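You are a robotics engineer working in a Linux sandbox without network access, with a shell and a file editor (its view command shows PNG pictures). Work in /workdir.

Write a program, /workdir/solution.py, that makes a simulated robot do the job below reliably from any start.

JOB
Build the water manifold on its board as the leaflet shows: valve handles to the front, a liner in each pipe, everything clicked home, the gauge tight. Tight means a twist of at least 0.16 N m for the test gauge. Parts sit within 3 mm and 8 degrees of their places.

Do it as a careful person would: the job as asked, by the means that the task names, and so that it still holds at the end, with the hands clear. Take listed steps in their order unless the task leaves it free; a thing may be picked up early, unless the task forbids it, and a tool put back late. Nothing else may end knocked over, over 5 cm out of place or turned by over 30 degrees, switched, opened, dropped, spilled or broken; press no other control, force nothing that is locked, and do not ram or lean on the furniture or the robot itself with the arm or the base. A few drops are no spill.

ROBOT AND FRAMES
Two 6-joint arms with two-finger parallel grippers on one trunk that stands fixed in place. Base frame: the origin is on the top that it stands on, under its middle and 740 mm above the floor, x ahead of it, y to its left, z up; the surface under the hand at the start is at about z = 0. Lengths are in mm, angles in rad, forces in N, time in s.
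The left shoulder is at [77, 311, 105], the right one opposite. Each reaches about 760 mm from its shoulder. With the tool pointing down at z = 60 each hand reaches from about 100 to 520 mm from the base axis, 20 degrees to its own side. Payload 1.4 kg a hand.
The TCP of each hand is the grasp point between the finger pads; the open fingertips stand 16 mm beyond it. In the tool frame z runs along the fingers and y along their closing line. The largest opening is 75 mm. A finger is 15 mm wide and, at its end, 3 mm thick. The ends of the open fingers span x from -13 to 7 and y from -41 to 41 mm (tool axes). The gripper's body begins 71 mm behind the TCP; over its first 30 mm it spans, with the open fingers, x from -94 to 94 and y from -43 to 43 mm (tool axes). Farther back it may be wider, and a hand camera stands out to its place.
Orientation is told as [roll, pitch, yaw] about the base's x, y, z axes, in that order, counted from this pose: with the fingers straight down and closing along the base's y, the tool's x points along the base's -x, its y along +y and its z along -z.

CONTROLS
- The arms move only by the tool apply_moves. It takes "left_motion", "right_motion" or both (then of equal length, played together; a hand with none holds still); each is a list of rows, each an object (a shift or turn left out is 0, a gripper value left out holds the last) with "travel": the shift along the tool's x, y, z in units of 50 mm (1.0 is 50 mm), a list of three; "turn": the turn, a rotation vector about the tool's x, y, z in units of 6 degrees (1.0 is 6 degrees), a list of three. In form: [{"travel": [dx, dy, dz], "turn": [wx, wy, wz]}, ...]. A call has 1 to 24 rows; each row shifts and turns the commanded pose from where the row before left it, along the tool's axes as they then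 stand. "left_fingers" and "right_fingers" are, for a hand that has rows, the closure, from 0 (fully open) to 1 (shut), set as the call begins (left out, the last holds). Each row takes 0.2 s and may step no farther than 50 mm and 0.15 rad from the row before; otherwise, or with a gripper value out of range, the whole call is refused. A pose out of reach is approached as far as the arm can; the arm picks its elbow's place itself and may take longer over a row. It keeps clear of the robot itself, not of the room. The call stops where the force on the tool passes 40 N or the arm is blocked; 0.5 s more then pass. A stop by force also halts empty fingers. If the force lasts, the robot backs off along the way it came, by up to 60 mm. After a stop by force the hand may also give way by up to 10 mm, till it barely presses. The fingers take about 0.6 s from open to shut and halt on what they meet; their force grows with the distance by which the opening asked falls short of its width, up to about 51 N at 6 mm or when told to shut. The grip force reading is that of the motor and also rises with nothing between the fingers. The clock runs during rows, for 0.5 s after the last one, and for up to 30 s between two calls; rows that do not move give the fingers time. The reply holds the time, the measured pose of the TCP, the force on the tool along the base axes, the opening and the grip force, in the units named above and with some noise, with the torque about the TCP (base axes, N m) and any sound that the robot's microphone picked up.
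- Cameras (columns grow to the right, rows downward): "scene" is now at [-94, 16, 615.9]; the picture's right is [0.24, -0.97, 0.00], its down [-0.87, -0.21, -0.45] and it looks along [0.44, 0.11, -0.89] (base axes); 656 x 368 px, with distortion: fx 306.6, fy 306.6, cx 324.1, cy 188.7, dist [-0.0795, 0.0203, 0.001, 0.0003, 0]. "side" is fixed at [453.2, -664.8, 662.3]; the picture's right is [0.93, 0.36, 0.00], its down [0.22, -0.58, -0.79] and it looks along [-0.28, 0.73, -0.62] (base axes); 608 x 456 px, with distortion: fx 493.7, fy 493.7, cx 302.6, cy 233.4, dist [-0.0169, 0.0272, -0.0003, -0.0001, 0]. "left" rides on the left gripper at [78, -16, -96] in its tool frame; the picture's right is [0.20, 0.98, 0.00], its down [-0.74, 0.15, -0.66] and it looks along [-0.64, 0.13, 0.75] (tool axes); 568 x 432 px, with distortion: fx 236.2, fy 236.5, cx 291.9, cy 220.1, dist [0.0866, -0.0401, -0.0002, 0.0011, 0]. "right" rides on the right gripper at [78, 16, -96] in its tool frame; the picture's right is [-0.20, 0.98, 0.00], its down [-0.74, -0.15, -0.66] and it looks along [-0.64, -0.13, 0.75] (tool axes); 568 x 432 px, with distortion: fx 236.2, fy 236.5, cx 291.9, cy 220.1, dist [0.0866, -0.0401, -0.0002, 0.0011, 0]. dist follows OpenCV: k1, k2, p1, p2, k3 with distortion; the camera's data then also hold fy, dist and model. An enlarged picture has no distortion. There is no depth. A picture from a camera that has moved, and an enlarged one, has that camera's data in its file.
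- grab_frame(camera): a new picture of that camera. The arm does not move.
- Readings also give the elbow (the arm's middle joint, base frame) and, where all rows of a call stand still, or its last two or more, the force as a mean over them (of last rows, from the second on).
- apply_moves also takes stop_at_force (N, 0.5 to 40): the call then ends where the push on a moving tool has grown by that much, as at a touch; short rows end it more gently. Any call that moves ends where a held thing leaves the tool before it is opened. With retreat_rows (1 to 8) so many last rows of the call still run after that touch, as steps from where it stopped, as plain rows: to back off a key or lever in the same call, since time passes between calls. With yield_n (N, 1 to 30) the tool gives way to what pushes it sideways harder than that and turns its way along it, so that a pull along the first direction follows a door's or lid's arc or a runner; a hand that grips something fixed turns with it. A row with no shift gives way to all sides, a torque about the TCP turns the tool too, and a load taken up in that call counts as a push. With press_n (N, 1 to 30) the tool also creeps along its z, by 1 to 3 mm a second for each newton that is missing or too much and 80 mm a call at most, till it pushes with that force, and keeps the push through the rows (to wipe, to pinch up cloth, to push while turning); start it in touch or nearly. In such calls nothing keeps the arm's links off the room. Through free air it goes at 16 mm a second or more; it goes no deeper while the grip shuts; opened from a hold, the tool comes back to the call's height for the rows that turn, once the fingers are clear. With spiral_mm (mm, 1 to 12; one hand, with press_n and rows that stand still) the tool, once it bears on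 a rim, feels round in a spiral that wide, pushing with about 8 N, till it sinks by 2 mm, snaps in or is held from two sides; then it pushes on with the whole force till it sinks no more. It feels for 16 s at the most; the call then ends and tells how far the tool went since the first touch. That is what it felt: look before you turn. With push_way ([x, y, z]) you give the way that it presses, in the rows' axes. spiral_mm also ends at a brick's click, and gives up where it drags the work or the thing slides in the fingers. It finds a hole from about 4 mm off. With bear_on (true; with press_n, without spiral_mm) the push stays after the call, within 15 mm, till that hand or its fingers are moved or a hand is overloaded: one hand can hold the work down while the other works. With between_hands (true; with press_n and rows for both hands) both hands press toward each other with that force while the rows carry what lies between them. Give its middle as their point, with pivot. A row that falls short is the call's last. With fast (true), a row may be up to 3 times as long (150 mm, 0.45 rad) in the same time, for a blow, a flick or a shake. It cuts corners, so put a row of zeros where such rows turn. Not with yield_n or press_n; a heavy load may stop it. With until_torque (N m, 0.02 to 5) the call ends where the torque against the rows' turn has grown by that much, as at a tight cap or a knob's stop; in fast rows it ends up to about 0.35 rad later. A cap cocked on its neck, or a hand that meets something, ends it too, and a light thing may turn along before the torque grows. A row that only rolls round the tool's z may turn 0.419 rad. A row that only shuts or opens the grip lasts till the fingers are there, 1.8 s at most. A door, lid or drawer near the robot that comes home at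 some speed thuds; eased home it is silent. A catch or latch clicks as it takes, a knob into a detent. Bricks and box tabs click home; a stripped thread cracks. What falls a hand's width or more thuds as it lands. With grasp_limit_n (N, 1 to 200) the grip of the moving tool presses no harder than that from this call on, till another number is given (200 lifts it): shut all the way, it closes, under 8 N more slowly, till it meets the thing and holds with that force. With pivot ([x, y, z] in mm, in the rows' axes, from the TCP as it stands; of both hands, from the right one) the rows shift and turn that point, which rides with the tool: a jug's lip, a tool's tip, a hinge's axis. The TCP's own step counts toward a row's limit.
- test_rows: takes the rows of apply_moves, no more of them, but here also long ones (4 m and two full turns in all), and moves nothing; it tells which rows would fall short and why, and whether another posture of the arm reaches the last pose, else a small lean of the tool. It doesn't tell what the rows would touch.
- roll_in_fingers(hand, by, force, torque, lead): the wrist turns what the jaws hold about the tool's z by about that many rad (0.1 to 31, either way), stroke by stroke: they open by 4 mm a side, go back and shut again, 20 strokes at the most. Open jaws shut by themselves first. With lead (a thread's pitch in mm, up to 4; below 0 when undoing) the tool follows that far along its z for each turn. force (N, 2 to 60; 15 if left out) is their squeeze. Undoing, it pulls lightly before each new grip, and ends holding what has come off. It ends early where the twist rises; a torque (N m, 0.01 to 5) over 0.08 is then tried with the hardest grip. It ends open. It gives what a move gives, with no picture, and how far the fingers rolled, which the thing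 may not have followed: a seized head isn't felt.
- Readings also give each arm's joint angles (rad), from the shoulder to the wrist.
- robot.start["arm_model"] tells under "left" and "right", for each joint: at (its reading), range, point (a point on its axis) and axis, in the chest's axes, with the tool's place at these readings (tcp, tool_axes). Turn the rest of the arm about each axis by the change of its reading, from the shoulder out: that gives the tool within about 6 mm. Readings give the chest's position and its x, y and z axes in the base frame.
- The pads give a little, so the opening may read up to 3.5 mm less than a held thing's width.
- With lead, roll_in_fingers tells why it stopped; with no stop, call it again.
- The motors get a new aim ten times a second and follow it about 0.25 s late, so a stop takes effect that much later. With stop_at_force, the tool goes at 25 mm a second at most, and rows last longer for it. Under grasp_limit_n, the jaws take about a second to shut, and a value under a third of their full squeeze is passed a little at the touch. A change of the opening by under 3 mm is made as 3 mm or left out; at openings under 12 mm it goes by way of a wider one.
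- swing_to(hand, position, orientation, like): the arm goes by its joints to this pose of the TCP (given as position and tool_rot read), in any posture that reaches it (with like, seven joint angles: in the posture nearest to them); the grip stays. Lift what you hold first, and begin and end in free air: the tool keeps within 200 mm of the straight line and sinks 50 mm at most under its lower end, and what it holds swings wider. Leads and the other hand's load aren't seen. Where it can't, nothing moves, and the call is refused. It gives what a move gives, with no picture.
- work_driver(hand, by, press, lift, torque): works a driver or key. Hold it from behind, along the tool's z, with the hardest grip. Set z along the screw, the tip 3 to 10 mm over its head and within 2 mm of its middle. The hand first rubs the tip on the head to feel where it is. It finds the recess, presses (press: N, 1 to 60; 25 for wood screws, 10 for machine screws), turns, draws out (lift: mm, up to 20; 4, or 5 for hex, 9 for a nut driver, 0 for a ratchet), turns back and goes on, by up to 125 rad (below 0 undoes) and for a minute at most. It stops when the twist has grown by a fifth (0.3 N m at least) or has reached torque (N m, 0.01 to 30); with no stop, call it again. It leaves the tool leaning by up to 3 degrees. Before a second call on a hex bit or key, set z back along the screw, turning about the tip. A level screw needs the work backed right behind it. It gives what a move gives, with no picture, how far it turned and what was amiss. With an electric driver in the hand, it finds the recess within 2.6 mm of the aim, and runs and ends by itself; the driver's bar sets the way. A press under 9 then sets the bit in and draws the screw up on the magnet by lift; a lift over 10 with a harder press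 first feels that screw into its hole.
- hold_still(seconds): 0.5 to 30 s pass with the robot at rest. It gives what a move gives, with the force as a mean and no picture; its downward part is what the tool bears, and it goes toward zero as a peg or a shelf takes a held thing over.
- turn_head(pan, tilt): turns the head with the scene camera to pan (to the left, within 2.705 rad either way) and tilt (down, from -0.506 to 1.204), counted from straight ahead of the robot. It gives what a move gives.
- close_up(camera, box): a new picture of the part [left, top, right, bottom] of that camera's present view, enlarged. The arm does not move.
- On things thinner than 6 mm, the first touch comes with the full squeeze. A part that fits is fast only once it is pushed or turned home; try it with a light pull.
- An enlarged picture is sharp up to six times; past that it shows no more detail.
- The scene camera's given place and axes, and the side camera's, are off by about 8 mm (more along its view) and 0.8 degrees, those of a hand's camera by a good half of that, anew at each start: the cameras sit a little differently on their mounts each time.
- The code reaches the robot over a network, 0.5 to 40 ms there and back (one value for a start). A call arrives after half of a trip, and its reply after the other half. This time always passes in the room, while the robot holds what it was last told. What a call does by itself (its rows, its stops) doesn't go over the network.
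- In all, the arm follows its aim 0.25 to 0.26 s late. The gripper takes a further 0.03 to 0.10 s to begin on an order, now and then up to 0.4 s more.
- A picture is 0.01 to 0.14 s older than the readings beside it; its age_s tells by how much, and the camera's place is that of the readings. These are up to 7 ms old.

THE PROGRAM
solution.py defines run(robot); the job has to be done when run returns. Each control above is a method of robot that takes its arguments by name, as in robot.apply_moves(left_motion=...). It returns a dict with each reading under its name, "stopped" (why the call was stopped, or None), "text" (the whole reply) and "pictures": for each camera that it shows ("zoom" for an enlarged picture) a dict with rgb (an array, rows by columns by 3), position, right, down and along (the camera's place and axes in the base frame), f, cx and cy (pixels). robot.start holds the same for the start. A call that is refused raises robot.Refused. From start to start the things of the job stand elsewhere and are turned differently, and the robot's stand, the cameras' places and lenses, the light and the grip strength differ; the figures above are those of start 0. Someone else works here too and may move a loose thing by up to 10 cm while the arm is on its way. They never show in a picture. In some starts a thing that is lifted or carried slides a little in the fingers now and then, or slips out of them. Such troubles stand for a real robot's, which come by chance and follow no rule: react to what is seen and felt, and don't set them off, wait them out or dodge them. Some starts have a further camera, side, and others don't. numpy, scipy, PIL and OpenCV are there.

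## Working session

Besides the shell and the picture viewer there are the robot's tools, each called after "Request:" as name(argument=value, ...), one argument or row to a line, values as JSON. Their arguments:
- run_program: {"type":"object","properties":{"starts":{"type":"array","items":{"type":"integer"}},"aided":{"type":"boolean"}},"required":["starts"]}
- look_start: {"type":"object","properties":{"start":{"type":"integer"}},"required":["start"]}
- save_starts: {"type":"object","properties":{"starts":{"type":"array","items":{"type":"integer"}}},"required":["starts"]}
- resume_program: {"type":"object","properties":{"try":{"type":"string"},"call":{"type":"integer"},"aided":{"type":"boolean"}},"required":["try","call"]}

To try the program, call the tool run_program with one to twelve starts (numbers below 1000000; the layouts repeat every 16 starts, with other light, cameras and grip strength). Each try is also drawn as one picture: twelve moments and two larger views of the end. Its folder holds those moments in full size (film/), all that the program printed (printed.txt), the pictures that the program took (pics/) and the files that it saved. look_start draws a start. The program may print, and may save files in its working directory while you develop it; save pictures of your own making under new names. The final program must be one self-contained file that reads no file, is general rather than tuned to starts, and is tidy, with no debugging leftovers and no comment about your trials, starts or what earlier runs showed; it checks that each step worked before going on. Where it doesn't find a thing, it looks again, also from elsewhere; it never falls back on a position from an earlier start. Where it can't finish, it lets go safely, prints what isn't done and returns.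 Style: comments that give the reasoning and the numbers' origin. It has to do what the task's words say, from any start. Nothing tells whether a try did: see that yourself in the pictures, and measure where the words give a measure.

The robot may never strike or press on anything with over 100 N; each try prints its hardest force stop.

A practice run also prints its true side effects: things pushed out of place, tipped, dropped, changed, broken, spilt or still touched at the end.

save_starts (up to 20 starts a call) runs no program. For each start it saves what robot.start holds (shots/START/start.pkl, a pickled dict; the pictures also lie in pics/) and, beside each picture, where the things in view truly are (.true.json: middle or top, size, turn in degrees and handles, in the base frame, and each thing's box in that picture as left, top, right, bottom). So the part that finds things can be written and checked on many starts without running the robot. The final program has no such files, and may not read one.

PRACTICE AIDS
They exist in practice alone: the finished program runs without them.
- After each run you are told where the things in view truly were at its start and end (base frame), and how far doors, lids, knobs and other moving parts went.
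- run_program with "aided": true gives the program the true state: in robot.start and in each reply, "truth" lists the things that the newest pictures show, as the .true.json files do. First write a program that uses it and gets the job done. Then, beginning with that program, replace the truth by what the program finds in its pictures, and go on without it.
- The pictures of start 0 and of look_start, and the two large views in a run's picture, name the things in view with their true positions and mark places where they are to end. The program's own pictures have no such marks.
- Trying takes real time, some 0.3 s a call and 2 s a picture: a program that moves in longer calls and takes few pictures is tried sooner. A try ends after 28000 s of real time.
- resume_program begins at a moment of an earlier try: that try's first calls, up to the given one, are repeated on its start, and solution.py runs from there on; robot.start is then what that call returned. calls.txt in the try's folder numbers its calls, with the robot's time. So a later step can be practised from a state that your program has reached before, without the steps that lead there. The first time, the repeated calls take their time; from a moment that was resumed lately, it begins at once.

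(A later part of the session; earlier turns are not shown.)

View /workdir/view/a.png

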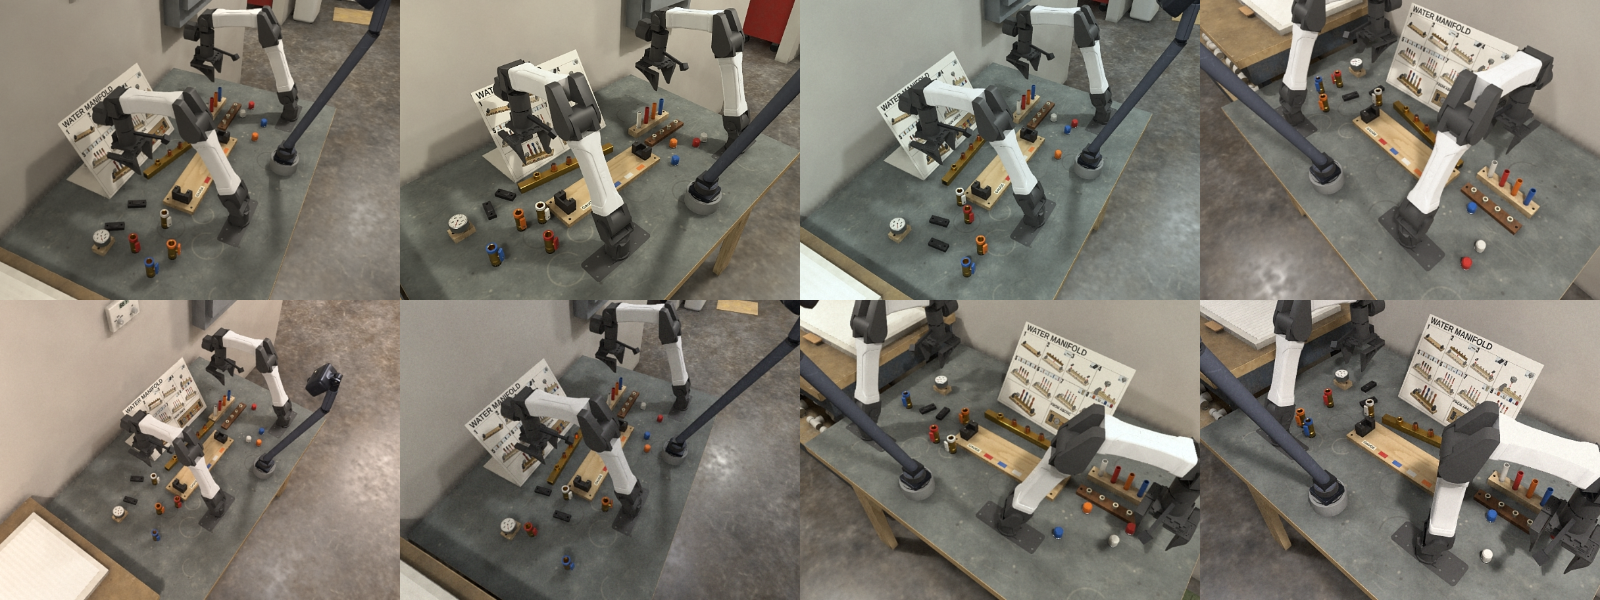

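```bash
cd /workdir; ls; cat exp/base1.py
```

```text
exp
kin.py
mont.py
out.txt
pics
runs
shots
solution.py
start0
tl.py
view
import numpy as np, pickle, time, cv2
from scipy.spatial.transform import Rotation as Rot
np.set_printoptions(precision=3,suppress=True,linewidth=160)
def rx(a): c,s=np.cos(a),np.sin(a); return np.array([[1,0,0],[0,c,-s],[0,s,c]])
def ry(a): c,s=np.cos(a),np.sin(a); return np.array([[c,0,s],[0,1,0],[-s,0,c]])
def rz(a): c,s=np.cos(a),np.sin(a); return np.array([[c,-s,0],[s,c,0],[0,0,1]])
def expm(w): return cv2.Rodrigues(np.array(w,float))[0]
def logm(R): return Rot.from_matrix(R).as_rotvec()
R0=np.diag([-1.,1,-1]); RT=np.array([[0,0,1.],[0,1,0],[-1,0,0]])
def rpy(r): return Rot.from_euler('xyz',r).as_matrix()@R0
def aim(yaw,pitch): return rz(np.radians(yaw))@ry(-np.radians(pitch))@R0
SG={'left':-1,'right':1}; TOOL=np.array([44.,0,166.3])
LO=np.array([-2.583,-1.536,0.035,-1.536,0.035,-2.059]); HI=np.array([3.019,2.059,3.054,1.536,3.107,2.059])
def fk(h,q,full=False):
    s=SG[h]; A=rz(s*q[0]); B=np.array([60.,-300*s,0])
    sh=B+A@[20,0,105]; el=sh+A@ry(q[1])@[0,0,264]; a=q[1]+q[2]-np.pi/2
    j4=el+A@ry(a)@[245,0,60]; C=A@ry(a+q[3]); w=j4+C@[74,0,0]
    D=C@rz(-s*(q[4]-np.pi/2)); R=D@rx(s*q[5])@RT; p=w+R@TOOL
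    if not full: return p,R
    return p,R,np.array([B,sh,el,j4,w,w]),np.array([[0,0,s],A[:,1],A[:,1],A[:,1],-s*C[:,2],s*D[:,0]])
def jac(h,q):
    p,R,P,Ax=fk(h,q,True); return np.vstack([np.cross(Ax,p-P).T,Ax.T])
def ik(h,p,R):
    s=SG[h]; w=p-R@TOOL-[60,-300*s,0]; a1=np.arctan2(w[1],w[0]); M=rz(-a1)@R@RT.T
    b=np.arcsin(np.clip(M[1,0],-1,1)); th=np.arctan2(-M[2,0],M[0,0]); a6=np.arctan2(-M[1,2],M[1,1])
    r=np.hypot(w[0],w[1])-20-74*np.cos(th); z=w[2]-105+74*np.sin(th); L=np.hypot(245,60); d=np.hypot(r,z)
    c=(d*d-264**2-L*L)/(2*264*L)
    if abs(c)>1: return None
    e=np.arccos(c); q2=np.arctan2(r,z)-np.arctan2(L*np.sin(e),264+L*c); q3=e+np.arctan2(60,245)
    return np.array([s*a1,q2,q3,th-(q2+q3-np.pi/2),np.pi/2-s*b,s*a6])
def joints(r,h): return np.array(r[h+'_joint angles'])[[0,1,3,4,5,6]]
def pose(r,h): return np.array(r[h+'_position']), rpy(r[h+'_tool_rot'])
def rows(p0,Ra,p1,Rb,step=40,turn=0.13,nmin=1):
    w=logm(Ra.T@Rb)
    n=max(nmin,int(np.ceil(max(np.linalg.norm(p1-p0)/step,np.linalg.norm(w)/turn))))
    out=[];R=Ra
    for i in range(n):
        out.append(dict(travel=list(R.T@(p1-p0)/n/50),turn=list(w/n/np.radians(6))))
        R=R@expm(w/n)
    return out
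LOG=[]
class Rob:
    def __init__(s,robot): s.r=robot; s.last=robot.start; s.cmd={h:pose(s.last,h) for h in SG}
    def __getattr__(s,n):
        def f(**k):
            r=getattr(s.r,n)(**k)
            LOG.append((n,k,{a:b for a,b in r.items() if a not in('pictures',)},dict(s.cmd)))
            if 'left_position' in r: s.last=r
            return r
        return f
def save(): pickle.dump(LOG,open('log.pkl','wb'))
OUT=open('out.txt','w')
def pr(*a): print(*a,file=OUT,flush=True)
def show(r,h,tag=''): pr(tag,'t',r['t'],r[h+'_position'],r[h+'_tool_rot'],'F',r.get(h+'_mean force',r[h+'_force']),'T',r[h+'_wrist_torque'],'w',r[h+'_gripper_width'],r['stopped'])
def go(b,h,p,R,nmin=1,still=0,**k):
    p=np.array(p,float); p0,Ra=b.cmd[h]; rr=rows(p0,Ra,p,R,nmin=nmin)+[{}]*still; b.cmd[h]=(p,R)
    for j in range(0,len(rr),24): r=b.apply_moves(**{h+'_motion':rr[j:j+24]},**k)
    return r
def swing(b,h,p,R):
    b.cmd[h]=(np.array(p,float),R)
    return b.swing_to(hand=h,position=[float(x) for x in p],orientation=[float(x) for x in Rot.from_matrix(R@R0).as_euler('xyz')])
def proj(pic,P):
    A=np.array([pic['right'],pic['down'],pic['along']]); X=(np.atleast_2d(P)-pic['position'])@A.T
    K=np.array([[pic['f'],0,pic['cx']],[0,pic.get('fy',pic['f']),pic['cy']],[0,0,1]])
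    return cv2.projectPoints(X.astype(float),np.zeros(3),np.zeros(3),K,np.array(pic.get('dist',np.zeros(5)),float))[0][:,0],X[:,2]
PICS={}
def keep(name,pic,r=None):
    PICS[name]=(pic,None if r is None else {a:b for a,b in r.items() if a!='pictures'}); pickle.dump(PICS,open('pics.pkl','wb')); cv2.imwrite(name+'.png',pic['rgb'][:,:,::-1]); return pic
def grab(b,cam,name):
    r=b.grab_frame(camera=cam); return keep(name,r['pictures'][cam],b.last)
def zoom(b,cam,pic,P,size,name):
    uv,z=proj(pic,P); s=pic['f']*size/z[0]/2; u,v=uv[0]; H,W=pic['rgb'].shape[:2]
    sv=s*H/W
    u=np.clip(u,s,W-s); v=np.clip(v,sv,H-sv)
    return keep(name,b.close_up(camera=cam,box=[float(u-s),float(v-sv),float(u+s),float(v+sv)])['pictures']['zoom'],b.last)
```

```bash
cd /workdir; cat exp/vis0.py; cat tl.py; cat mont.py; ls runs/*; ls shots/0 shots/0/pics
```

```text
exec(open('/workdir/exp/base1.py').read().replace("open('out.txt','w')","None"))
class View:
    def __init__(s,pic):
        s.rgb=pic['rgb']; s.img=cv2.GaussianBlur(pic['rgb'].astype(np.float32),(0,0),0.6)
        A=np.array([pic['right'],pic['down'],pic['along']],float); u,_,v=np.linalg.svd(A); s.R=u@v; s.p=np.array(pic['position'],float)
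        s.f=np.array([pic['f'],pic.get('fy',pic['f'])]); s.c=np.array([pic['cx'],pic['cy']]); s.k=np.array(pic.get('dist',np.zeros(5)),float)
    def pix(s,X):
        x=X[...,:2]/np.maximum(X[...,2:],1.0); k=s.k
        r2=np.minimum((x*x).sum(-1,keepdims=True),2.6); a,b=x[...,:1],x[...,1:]
        d=x*(1+r2*(k[0]+r2*(k[1]+r2*k[4])))+np.concatenate([2*k[2]*a*b+k[3]*(r2+2*a*a),k[2]*(r2+2*b*b)+2*k[3]*a*b],-1)
        return d*s.f+s.c
    def proj(s,P,dx=None):
        if dx is None: return s.pix((P-s.p)@s.R.T)
        return s.pix((P-s.p-dx[:3])@(s.R@expm(dx[3:6]).T).T)
    def ray(s,uv):
        K=np.array([[s.f[0],0,s.c[0]],[0,s.f[1],s.c[1]],[0,0,1]])
        x=cv2.undistortPointsIter(np.array(uv,float).reshape(-1,1,2),K,s.k,None,None,(3,30,1e-9))[:,0]
        return np.c_[x,np.ones(len(x))]@s.R
    def bp(s,uv,z):
        d=s.ray(uv); return s.p+d*((z-s.p[2])/d[:,2:])
    def edges(s,uv,n,reach):
        t=np.arange(-reach-2,reach+2.01,0.5); tg=n[:,::-1]*[1,-1]
        pr=0
        for o in (-1,0,1):
            q=(uv[:,None]+o*tg[:,None]+t[None,:,None]*n[:,None]).astype(np.float32)
            pr=pr+cv2.remap(s.img,q[...,0],q[...,1],cv2.INTER_LINEAR,borderMode=cv2.BORDER_REPLICATE)/3
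        g=np.linalg.norm(pr[:,4:]-pr[:,:-4],axis=2); t=t[2:-2]
        m=g[:,1:-1]; pk=(m>g[:,:-2])&(m>=g[:,2:])&(m>7)
        sc=pk*np.sqrt(np.minimum(m,60))*np.exp(-0.5*(t[1:-1]/(0.7*reach))**2)
        i=sc.argmax(1)+1; j=np.arange(len(i)); a,b,c=g[j,i-1],g[j,i],g[j,i+1]
        H,W=s.img.shape[:2]; ok=(sc.max(1)>0)&(uv>3).all(1)&(uv<[W-4,H-4]).all(1)
        return t[i]+0.25*(a-c)/np.minimum(a-2*b+c,-1e-6),ok
def seg(a,b,n):
    a,b=np.array(a,float),np.array(b,float); t=((np.arange(n)+1)/(n+1))[:,None]; P=a+t*(b-a); return np.stack([P,P+0.2*(b-a)/np.linalg.norm(b-a)],1)
def rect(x0,x1,y0,y1,z,nx,ny): return np.vstack([seg([x0,y0,z],[x1,y0,z],nx),seg([x1,y0,z],[x1,y1,z],ny),seg([x1,y1,z],[x0,y1,z],nx),seg([x0,y1,z],[x0,y0,z],ny)])
def circ(c,r,n):
    a=np.arange(n)[:,None]*2*np.pi/n+[0,0.01]; return np.array(c,float)+r*np.stack([np.cos(a),np.sin(a),0*a],-1)
def fit(views,model,x,sig,reaches,x0=None):
    x=np.array(x,float); x0=x.copy() if x0 is None else x0; sig=np.array(sig,float)
    for reach in reaches:
        U=model(x); N=[];T=[];OK=[]
        for v,u in zip(views,U):
            t=u[:,1]-u[:,0]; n=t[:,::-1]*[-1,1]/np.maximum(np.linalg.norm(t,axis=1,keepdims=True),1e-9)
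            d,ok=v.edges(u[:,0],n,reach); N.append(n); T.append(d); OK.append(ok)
        N=np.vstack(N);d=np.concatenate(T);ok=np.concatenate(OK);u0=np.vstack(U)[:,0]
        J=np.stack([((np.vstack(model(x+np.eye(len(x))[i]*sig[i]*1e-3))[:,0]-u0)*N).sum(1)*1e3 for i in range(len(x))],1)
        dx=np.zeros(len(x))
        for c in (reach,reach/2,max(reach/4,.4),max(reach/5,.4)):
            r=d-J@dx; w=ok/(1+(r/c)**2)**2/max(0.5,reach/4)**2
            H=J.T@(J*w[:,None])+np.eye(len(x)); dx=np.linalg.solve(H,J.T@(w*d)-(x-x0)/sig)
        x=x+dx*sig
    r=d-J@dx
    return x,r,ok,np.sqrt(np.diag(np.linalg.inv(H)))*sig
def draw(v,u,name,sc=1.5):
    m=cv2.resize(v.rgb[:,:,::-1].copy(),None,fx=sc,fy=sc,interpolation=cv2.INTER_CUBIC)
    for p in np.array(u).reshape(len(u),-1)[:,:2]:
        if abs(p).max()<5000: cv2.circle(m,tuple(int(a) for a in ((p+.5)*sc-.5)*16),16,(0,255,0),-1,cv2.LINE_AA,4)
    cv2.imwrite(name,m)
import json,glob,pickle,numpy as np
def truth(s):
    T={}
    for f in sorted(glob.glob(f'shots/{s}/pics/*.true.json')):
        for t in json.load(open(f))['things']:
            T[(t['name'],tuple(t['centre']))]=t
    return list(T.values())
import sys,cv2,numpy as np,glob
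# mont.py out cols width files...
out,cols,w=sys.argv[1],int(sys.argv[2]),int(sys.argv[3]); fs=sys.argv[4:]
ims=[]
for f in fs:
    m=cv2.imread(f); m=cv2.resize(m,(w,int(w*m.shape[0]/m.shape[1])),interpolation=cv2.INTER_AREA if w<m.shape[1] else cv2.INTER_CUBIC)
    cv2.putText(m,f.split('/')[-1][:-4],(3,14),0,0.5,(0,255,255),1); ims.append(m)
rows=[]
for i in range(0,len(ims),cols):
    r=ims[i:i+cols]; H=max(m.shape[0] for m in r)
    r=[np.pad(m,((0,H-m.shape[0]),(0,0),(0,0))) for m in r]+[np.zeros((H,w,3),np.uint8)]*(cols-len(r))
    rows.append(np.hstack(r))
cv2.imwrite(out,np.vstack(rows))
runs/002_start0:
calls.txt
film
film.png
pics
printed.txt
solution.py

runs/003_start0:
calls.txt
film
film.png
log.pkl
pics
printed.txt
solution.py

runs/004_start0:
a.png
a_0.png
a_1.png
a_2.png
b.png
b_0.png
c.png
c_0.png
c_1.png
calls.txt
d.png
d_0.png
d_1.png
d_2.png
e.png
e_0.png
f.png
f_0.png
f_1.png
film
film.png
g.png
g_0.png
g_1.png
h.png
h_0.png
log.pkl
pics
printed.txt
solution.py

runs/005_start0:
calls.txt
film
film.png
left0.png
left1.png
left2.png
left3.png
left4.png
left5.png
left6.png
left7.png
log.pkl
out.txt
pics
pics.pkl
printed.txt
right0.png
right1.png
right2.png
right3.png
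right4.png
right5.png
right6.png
s.png
s0.png
s1.png
s2.png
shut0.png
shut40.png
solution.py

runs/006_start0:
a.png
a_0.png
a_1.png
b.png
b0.png
b_0.png
b_1.png
c.png
c_0.png
calls.txt
d.png
d_0.png
d_1.png
e.png
e0.png
e_0.png
film
film.png
fleft0.35.png
fleft0.65.png
fleft0.png
fleft1.0.png
fright0.35.png
fright0.65.png
fright0.png
fright1.0.png
gfront.png
gside.png
log.pkl
out.txt
pics
pics.pkl
printed.txt
s.png
solution.py

runs/007_start0:
calls.txt
film
film.png
gs.png
gs2.png
log.pkl
out.txt
pics
pics.pkl
printed.txt
side.png
solution.py
shots/0:
pics
start.pkl

shots/0/pics:
000_left.json
000_left.png
000_left.true.json
000_right.json
000_right.png
000_right.true.json
000_scene.json
000_scene.png
000_scene.true.json
000_side.json
000_side.png
000_side.true.json
```

View /workdir/start0/pics/000_scene.png

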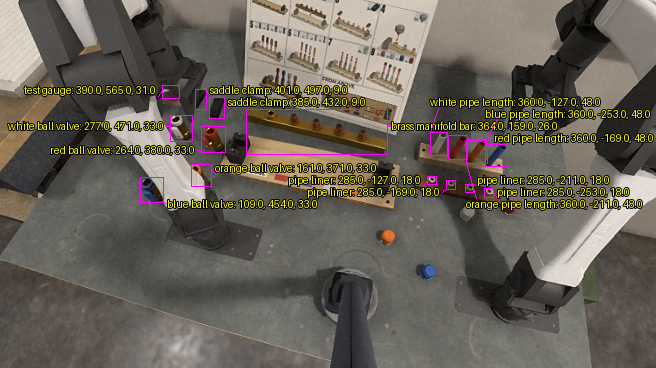

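View /workdir/start0/pics/000_side.png

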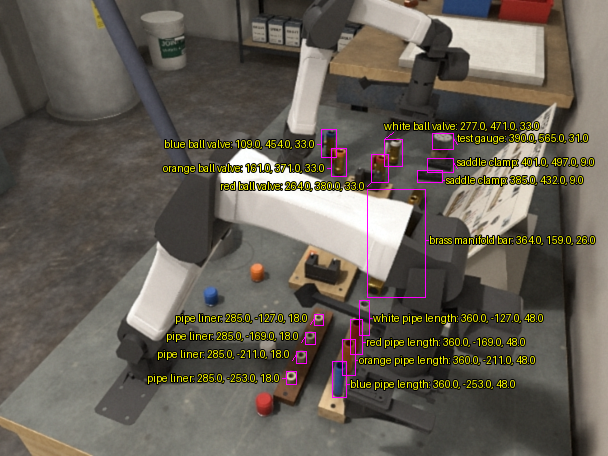

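```bash
cd /workdir; python3 mont.py view/m.png 3 520 runs/006_start0/{a,a_0,a_1,b,b_0,b_1,c,c_0,d,d_0,d_1,e_0}.png; python3 mont.py view/m2.png 3 520 runs/004_start0/{a,a_0,a_1,a_2,b_0,c_0,c_1,d_0,d_1,d_2,e_0,f_0,f_1,g_0,g_1}.png; cat shots/0/pics/000_scene.true.json | head -c 2500
```

```text
{"time_s": 0.0, "things": [{"name": "brass manifold bar", "centre": [364.0, 159.0, 26.0], "size": [350.0, 26.0, 51.0], "yaw": -93.0, "tilt": 0, "foot_top_z": [0.0, 51.0], "box": [246, 109, 387, 154]}, {"name": "pipe liner", "centre": [285.0, -127.0, 18.0], "size": [15.0, 15.0, 20.0], "yaw": -90.0, "tilt": 0, "foot_top_z": [8.0, 28.0], "box": [427, 176, 436, 184]}, {"name": "pipe liner", "centre": [285.0, -169.0, 18.0], "size": [15.0, 15.0, 20.0], "yaw": -90.0, "tilt": 0, "foot_top_z": [8.0, 28.0], "box": [446, 180, 455, 189]}, {"name": "pipe liner", "centre": [285.0, -211.0, 18.0], "size": [15.0, 15.0, 20.0], "yaw": -90.0, "tilt": 0, "foot_top_z": [8.0, 28.0], "box": [465, 184, 473, 192]}, {"name": "pipe liner", "centre": [285.0, -253.0, 18.0], "size": [15.0, 15.0, 20.0], "yaw": -90.0, "tilt": 0, "foot_top_z": [8.0, 28.0], "box": [484, 188, 493, 197]}, {"name": "saddle clamp", "centre": [401.0, 497.0, 9.0], "size": [24.0, 60.0, 18.0], "yaw": -92.0, "tilt": 0, "foot_top_z": [0.0, 18.0], "box": [195, 89, 206, 109]}, {"name": "saddle clamp", "centre": [385.0, 432.0, 9.0], "size": [24.0, 60.0, 18.0], "yaw": -81.0, "tilt": 0, "foot_top_z": [0.0, 18.0], "box": [209, 97, 224, 118]}, {"name": "test gauge", "centre": [390.0, 565.0, 31.0], "size": [50.0, 50.0, 45.0], "yaw": -90.0, "tilt": 0, "foot_top_z": [8.0, 53.0], "box": [162, 85, 179, 98]}, {"name": "red ball valve", "centre": [264.0, 380.0, 33.0], "size": [26.0, 38.0, 66.0], "yaw": -116.0, "tilt": 0, "foot_top_z": [0.0, 66.0], "box":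 [201, 126, 225, 152]}, {"name": "blue ball valve", "centre": [109.0, 454.0, 33.0], "size": [26.0, 38.0, 66.0], "yaw": -70.0, "tilt": 0, "foot_top_z": [0.0, 66.0], "box": [140, 177, 163, 202]}, {"name": "white ball valve", "centre": [277.0, 471.0, 33.0], "size": [26.0, 38.0, 66.0], "yaw": -81.0, "tilt": 0, "foot_top_z": [0.0, 66.0], "box": [170, 115, 192, 141]}, {"name": "orange ball valve", "centre": [161.0, 371.0, 33.0], "size": [26.0, 38.0, 66.0], "yaw": -114.0, "tilt": 0, "foot_top_z": [0.0, 66.0], "box": [191, 164, 211, 186]}, {"name": "red pipe length", "centre": [360.0, -169.0, 48.0], "size": [16.0, 16.0, 84.0], "yaw": -90.0, "tilt": 0, "foot_top_z": [6.0, 90.0], "box": [448, 135, 467, 159]}, {"name": "blue pipe length", "centre": [360.0, -253.0, 48.0], "size": [16.0, 16.0, 84.0], "yaw": -90.0, "tilt": 0, "foot_top_z": [6.0, 90.0], "box": [485, 144, 507, 166]}, {"name": "white pipe length", "centre": [360.0, -127.0, 48.0], "size": [16.0, 16.0, 84.0], "yaw": -90.0, "tilt": 0,
```

View /workdir/view/m.png

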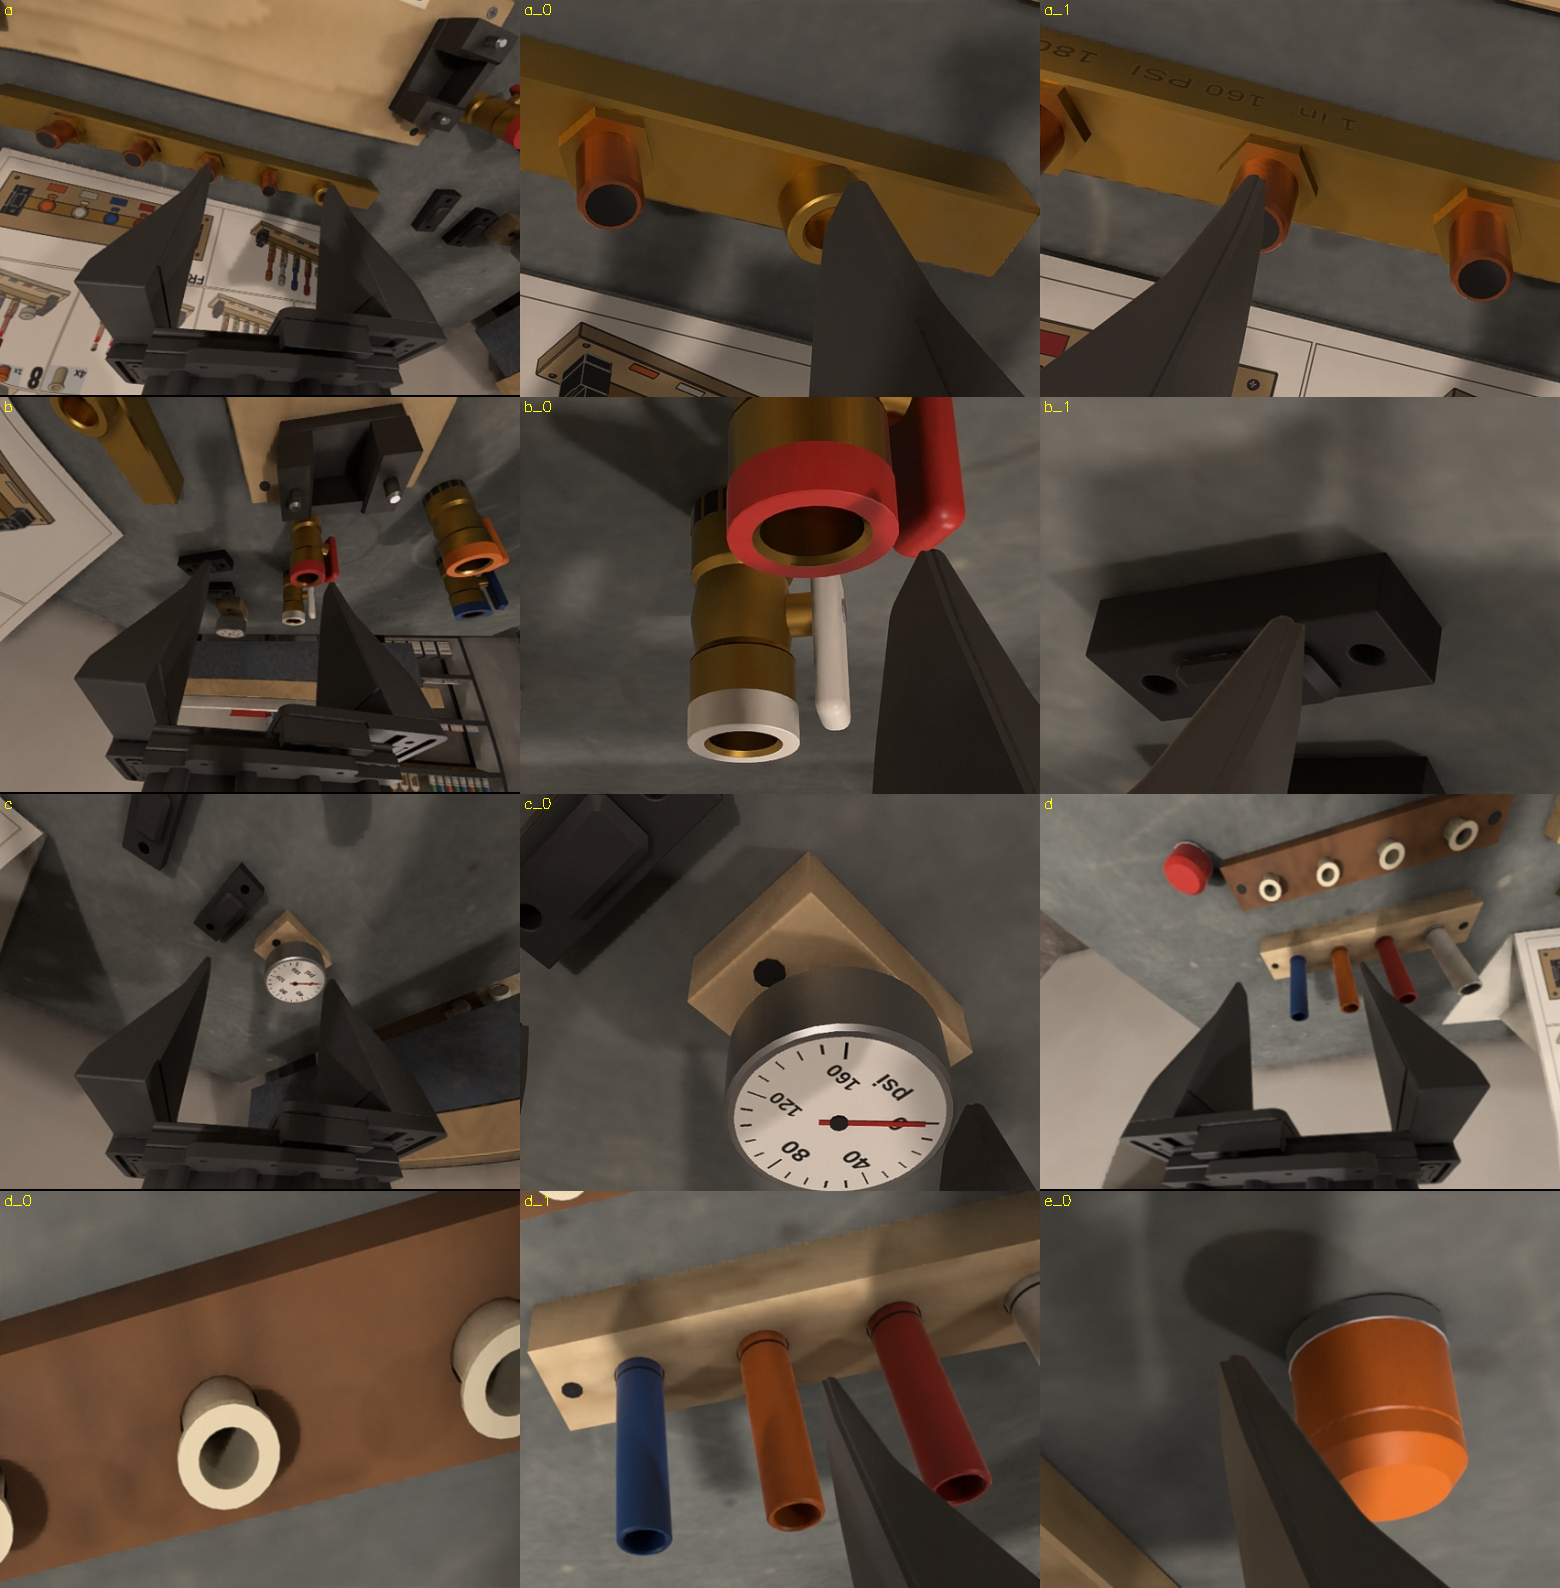

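View /workdir/view/m2.png

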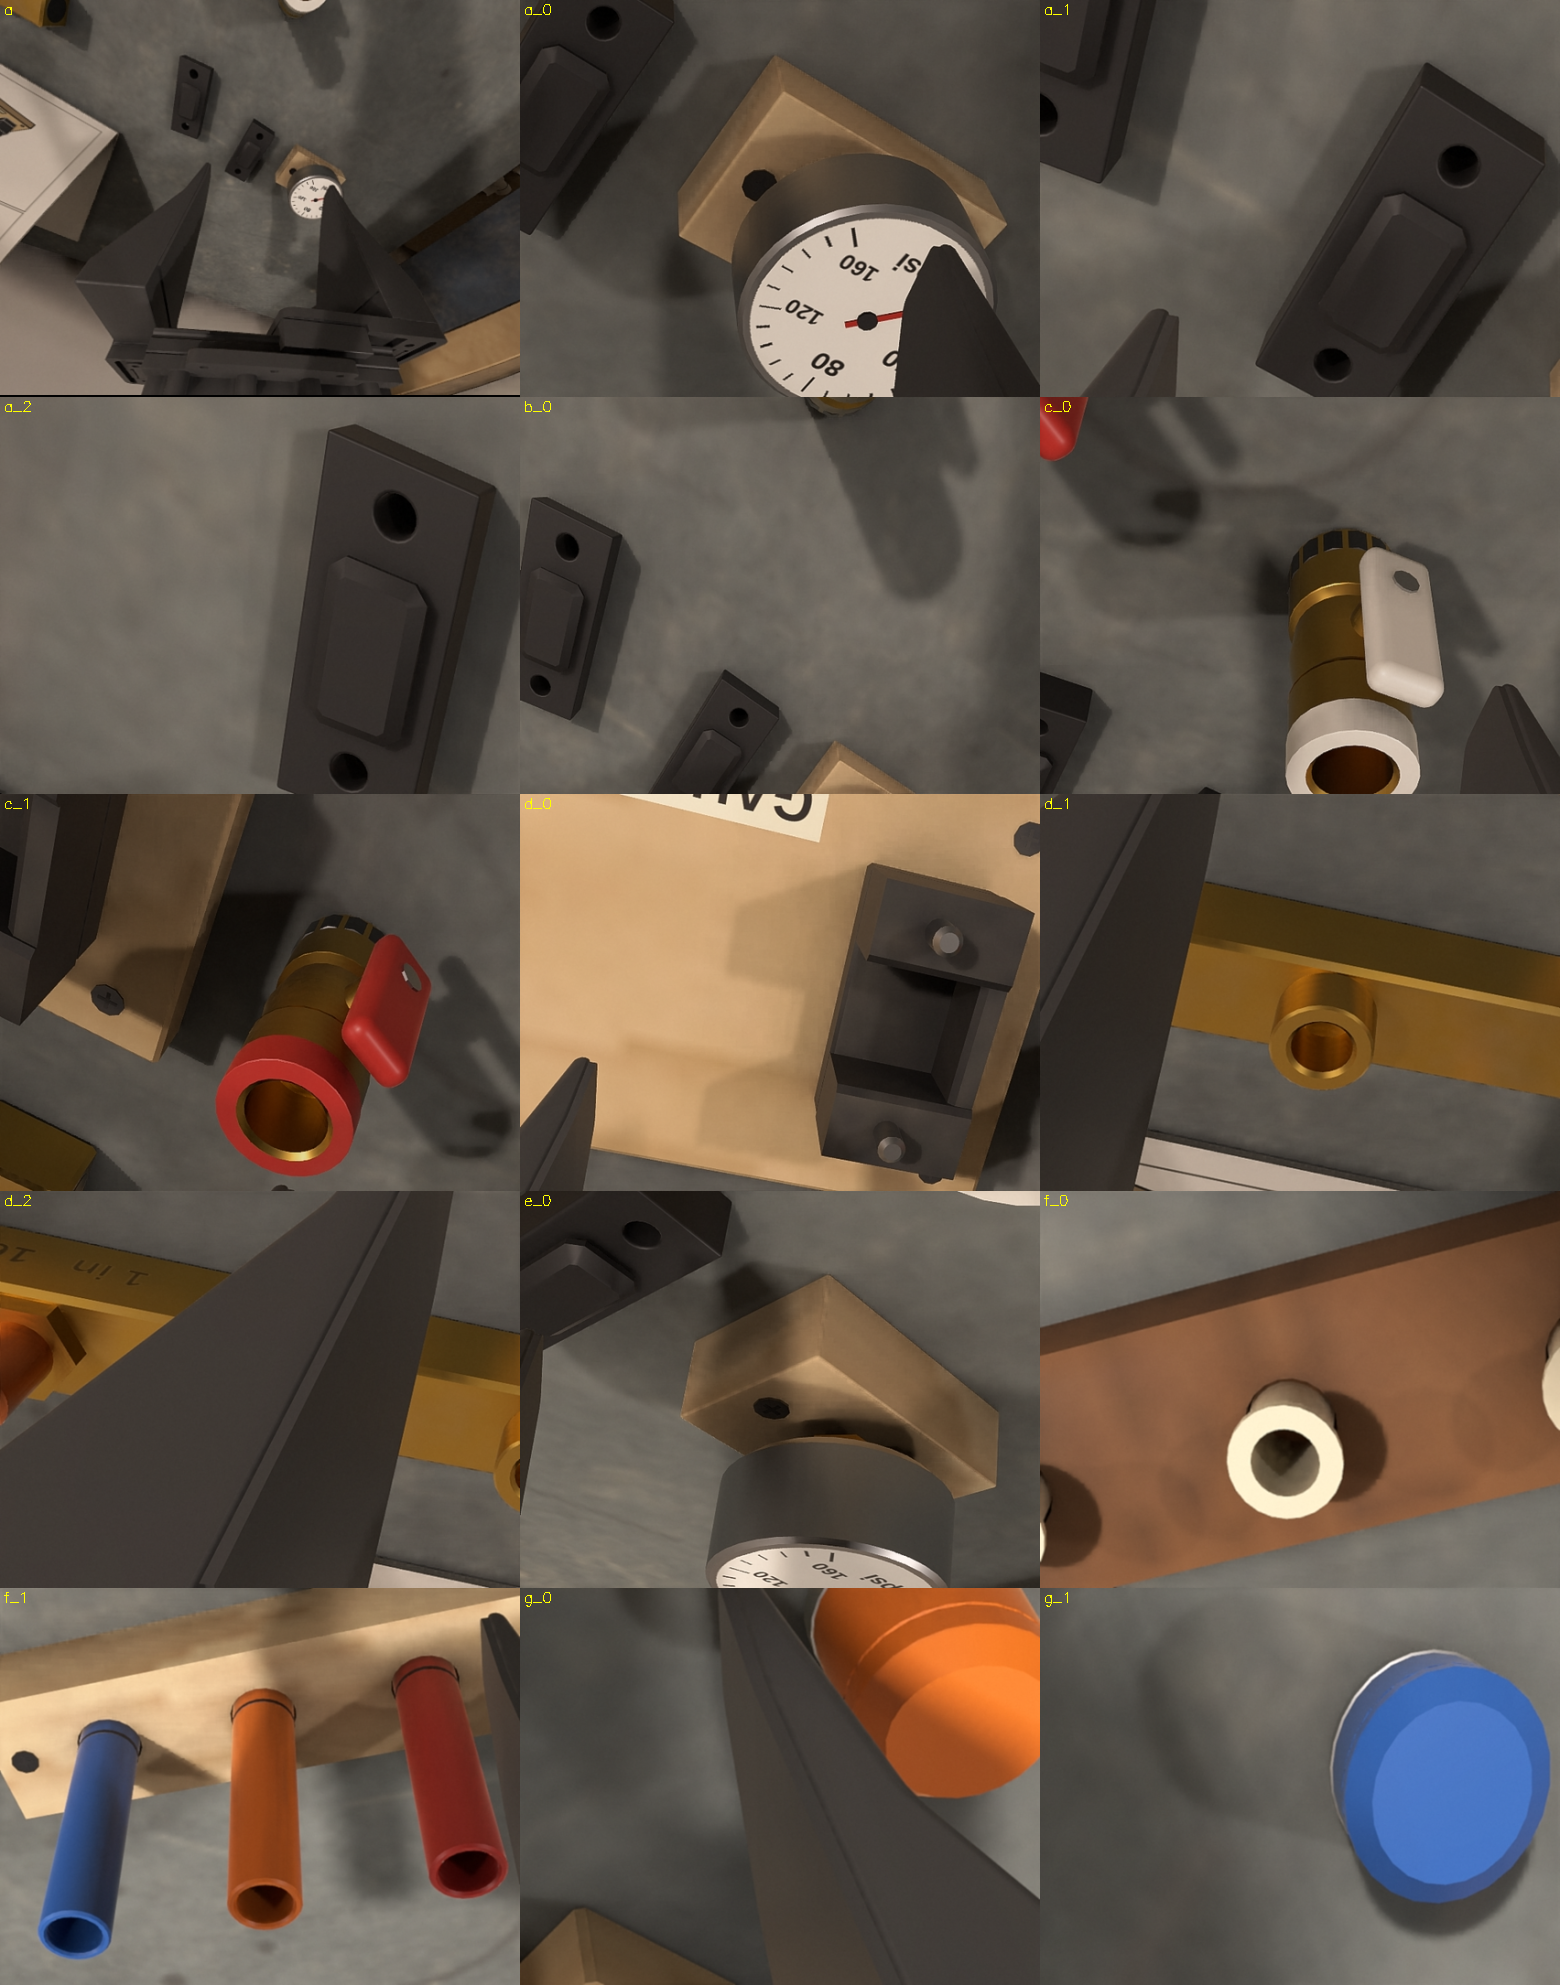

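```bash
cd /workdir; mkdir -p view/sc; python3 - <<'E'
import pickle,cv2
for s in range(16):
    d=pickle.load(open(f'shots/{s}/start.pkl','rb'))
    cv2.imwrite(f'view/sc/s{s:02d}.png',d['pictures']['scene']['rgb'][:,:,::-1])
    if s==0: print(d.keys())
    print(s,d['left_position'],d['right_position'],d['head pan, tilt'],round(d['pictures']['scene']['f']))
E
python3 mont.py view/m.png 3 600 view/sc/s*.png; ls runs/002_start0/pics runs/003_start0/pics
```

```text
dict_keys(['stopped', 'text', 't', 'left_position', 'left_tool_rot', 'left_force', 'left_wrist_torque', 'left_gripper_width', 'left_gripper_force', 'left_joint angles', 'left_elbow', 'right_position', 'right_tool_rot', 'right_force', 'right_wrist_torque', 'right_gripper_width', 'right_gripper_force', 'right_joint angles', 'right_elbow', 'chest position', 'chest axes', 'head pan, tilt', 'pictures', 'arm_model'])
0 [268.0, 465.8, 101.8] [397.2, -296.6, 122.3] [0.237, 1.1] 307
1 [397.1, 296.6, 109.2] [396.5, -297.0, 122.5] [0.307, 1.049] 292
2 [393.8, 296.4, 117.3] [396.7, -296.6, 122.0] [0.262, 1.129] 266
3 [397.4, 296.8, 119.3] [396.1, -296.6, 127.6] [0.15, 1.089] 315
4 [397.7, 296.6, 120.3] [393.1, -296.8, 125.2] [0.422, 0.986] 329
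5 [396.6, 296.3, 117.2] [397.3, -297.0, 122.2] [0.311, 0.995] 304
6 [398.4, 296.1, 117.0] [396.0, -296.4, 122.7] [0.284, 0.997] 309
7 [397.2, 296.6, 117.2] [396.8, -296.7, 122.0] [0.168, 1.105] 283
8 [397.2, 296.7, 116.4] [396.6, -297.0, 122.2] [0.248, 1.019] 250
9 [398.1, 297.1, 117.0] [397.1, -296.6, 121.9] [0.063, 1.129] 247
10 [396.8, 296.6, 117.3] [397.2, -296.5, 122.3] [0.426, 0.93] 263
11 [396.3, 296.7, 116.6] [398.2, -296.3, 121.6] [0.106, 0.953] 282
12 [396.0, 296.5, 116.9] [396.8, -296.9, 122.2] [0.216, 1.096] 294
13 [397.3, 296.8, 117.4] [397.3, -296.6, 122.1] [0.127, 1.169] 337
14 [395.2, 296.6, 120.5] [187.8, -628.1, 121.4] [-0.291, 0.901] 301
15 [396.8, 296.6, 121.0] [159.5, -540.6, 125.8] [-0.166, 0.946] 266
runs/002_start0/pics:
000_left.json
000_left.png
000_right.json
000_right.png
000_scene.json
000_scene.png
000_side.json
000_side.png
002_scene.json
002_scene.png
003_zoom.json
003_zoom.png
004_zoom.json
004_zoom.png
005_zoom.json
005_zoom.png
006_zoom.json
006_zoom.png
007_zoom.json
007_zoom.png
008_zoom.json
008_zoom.png
009_zoom.json
009_zoom.png

runs/003_start0/pics:
000_left.json
000_left.png
000_right.json
000_right.png
000_scene.json
000_scene.png
000_side.json
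000_side.png
```

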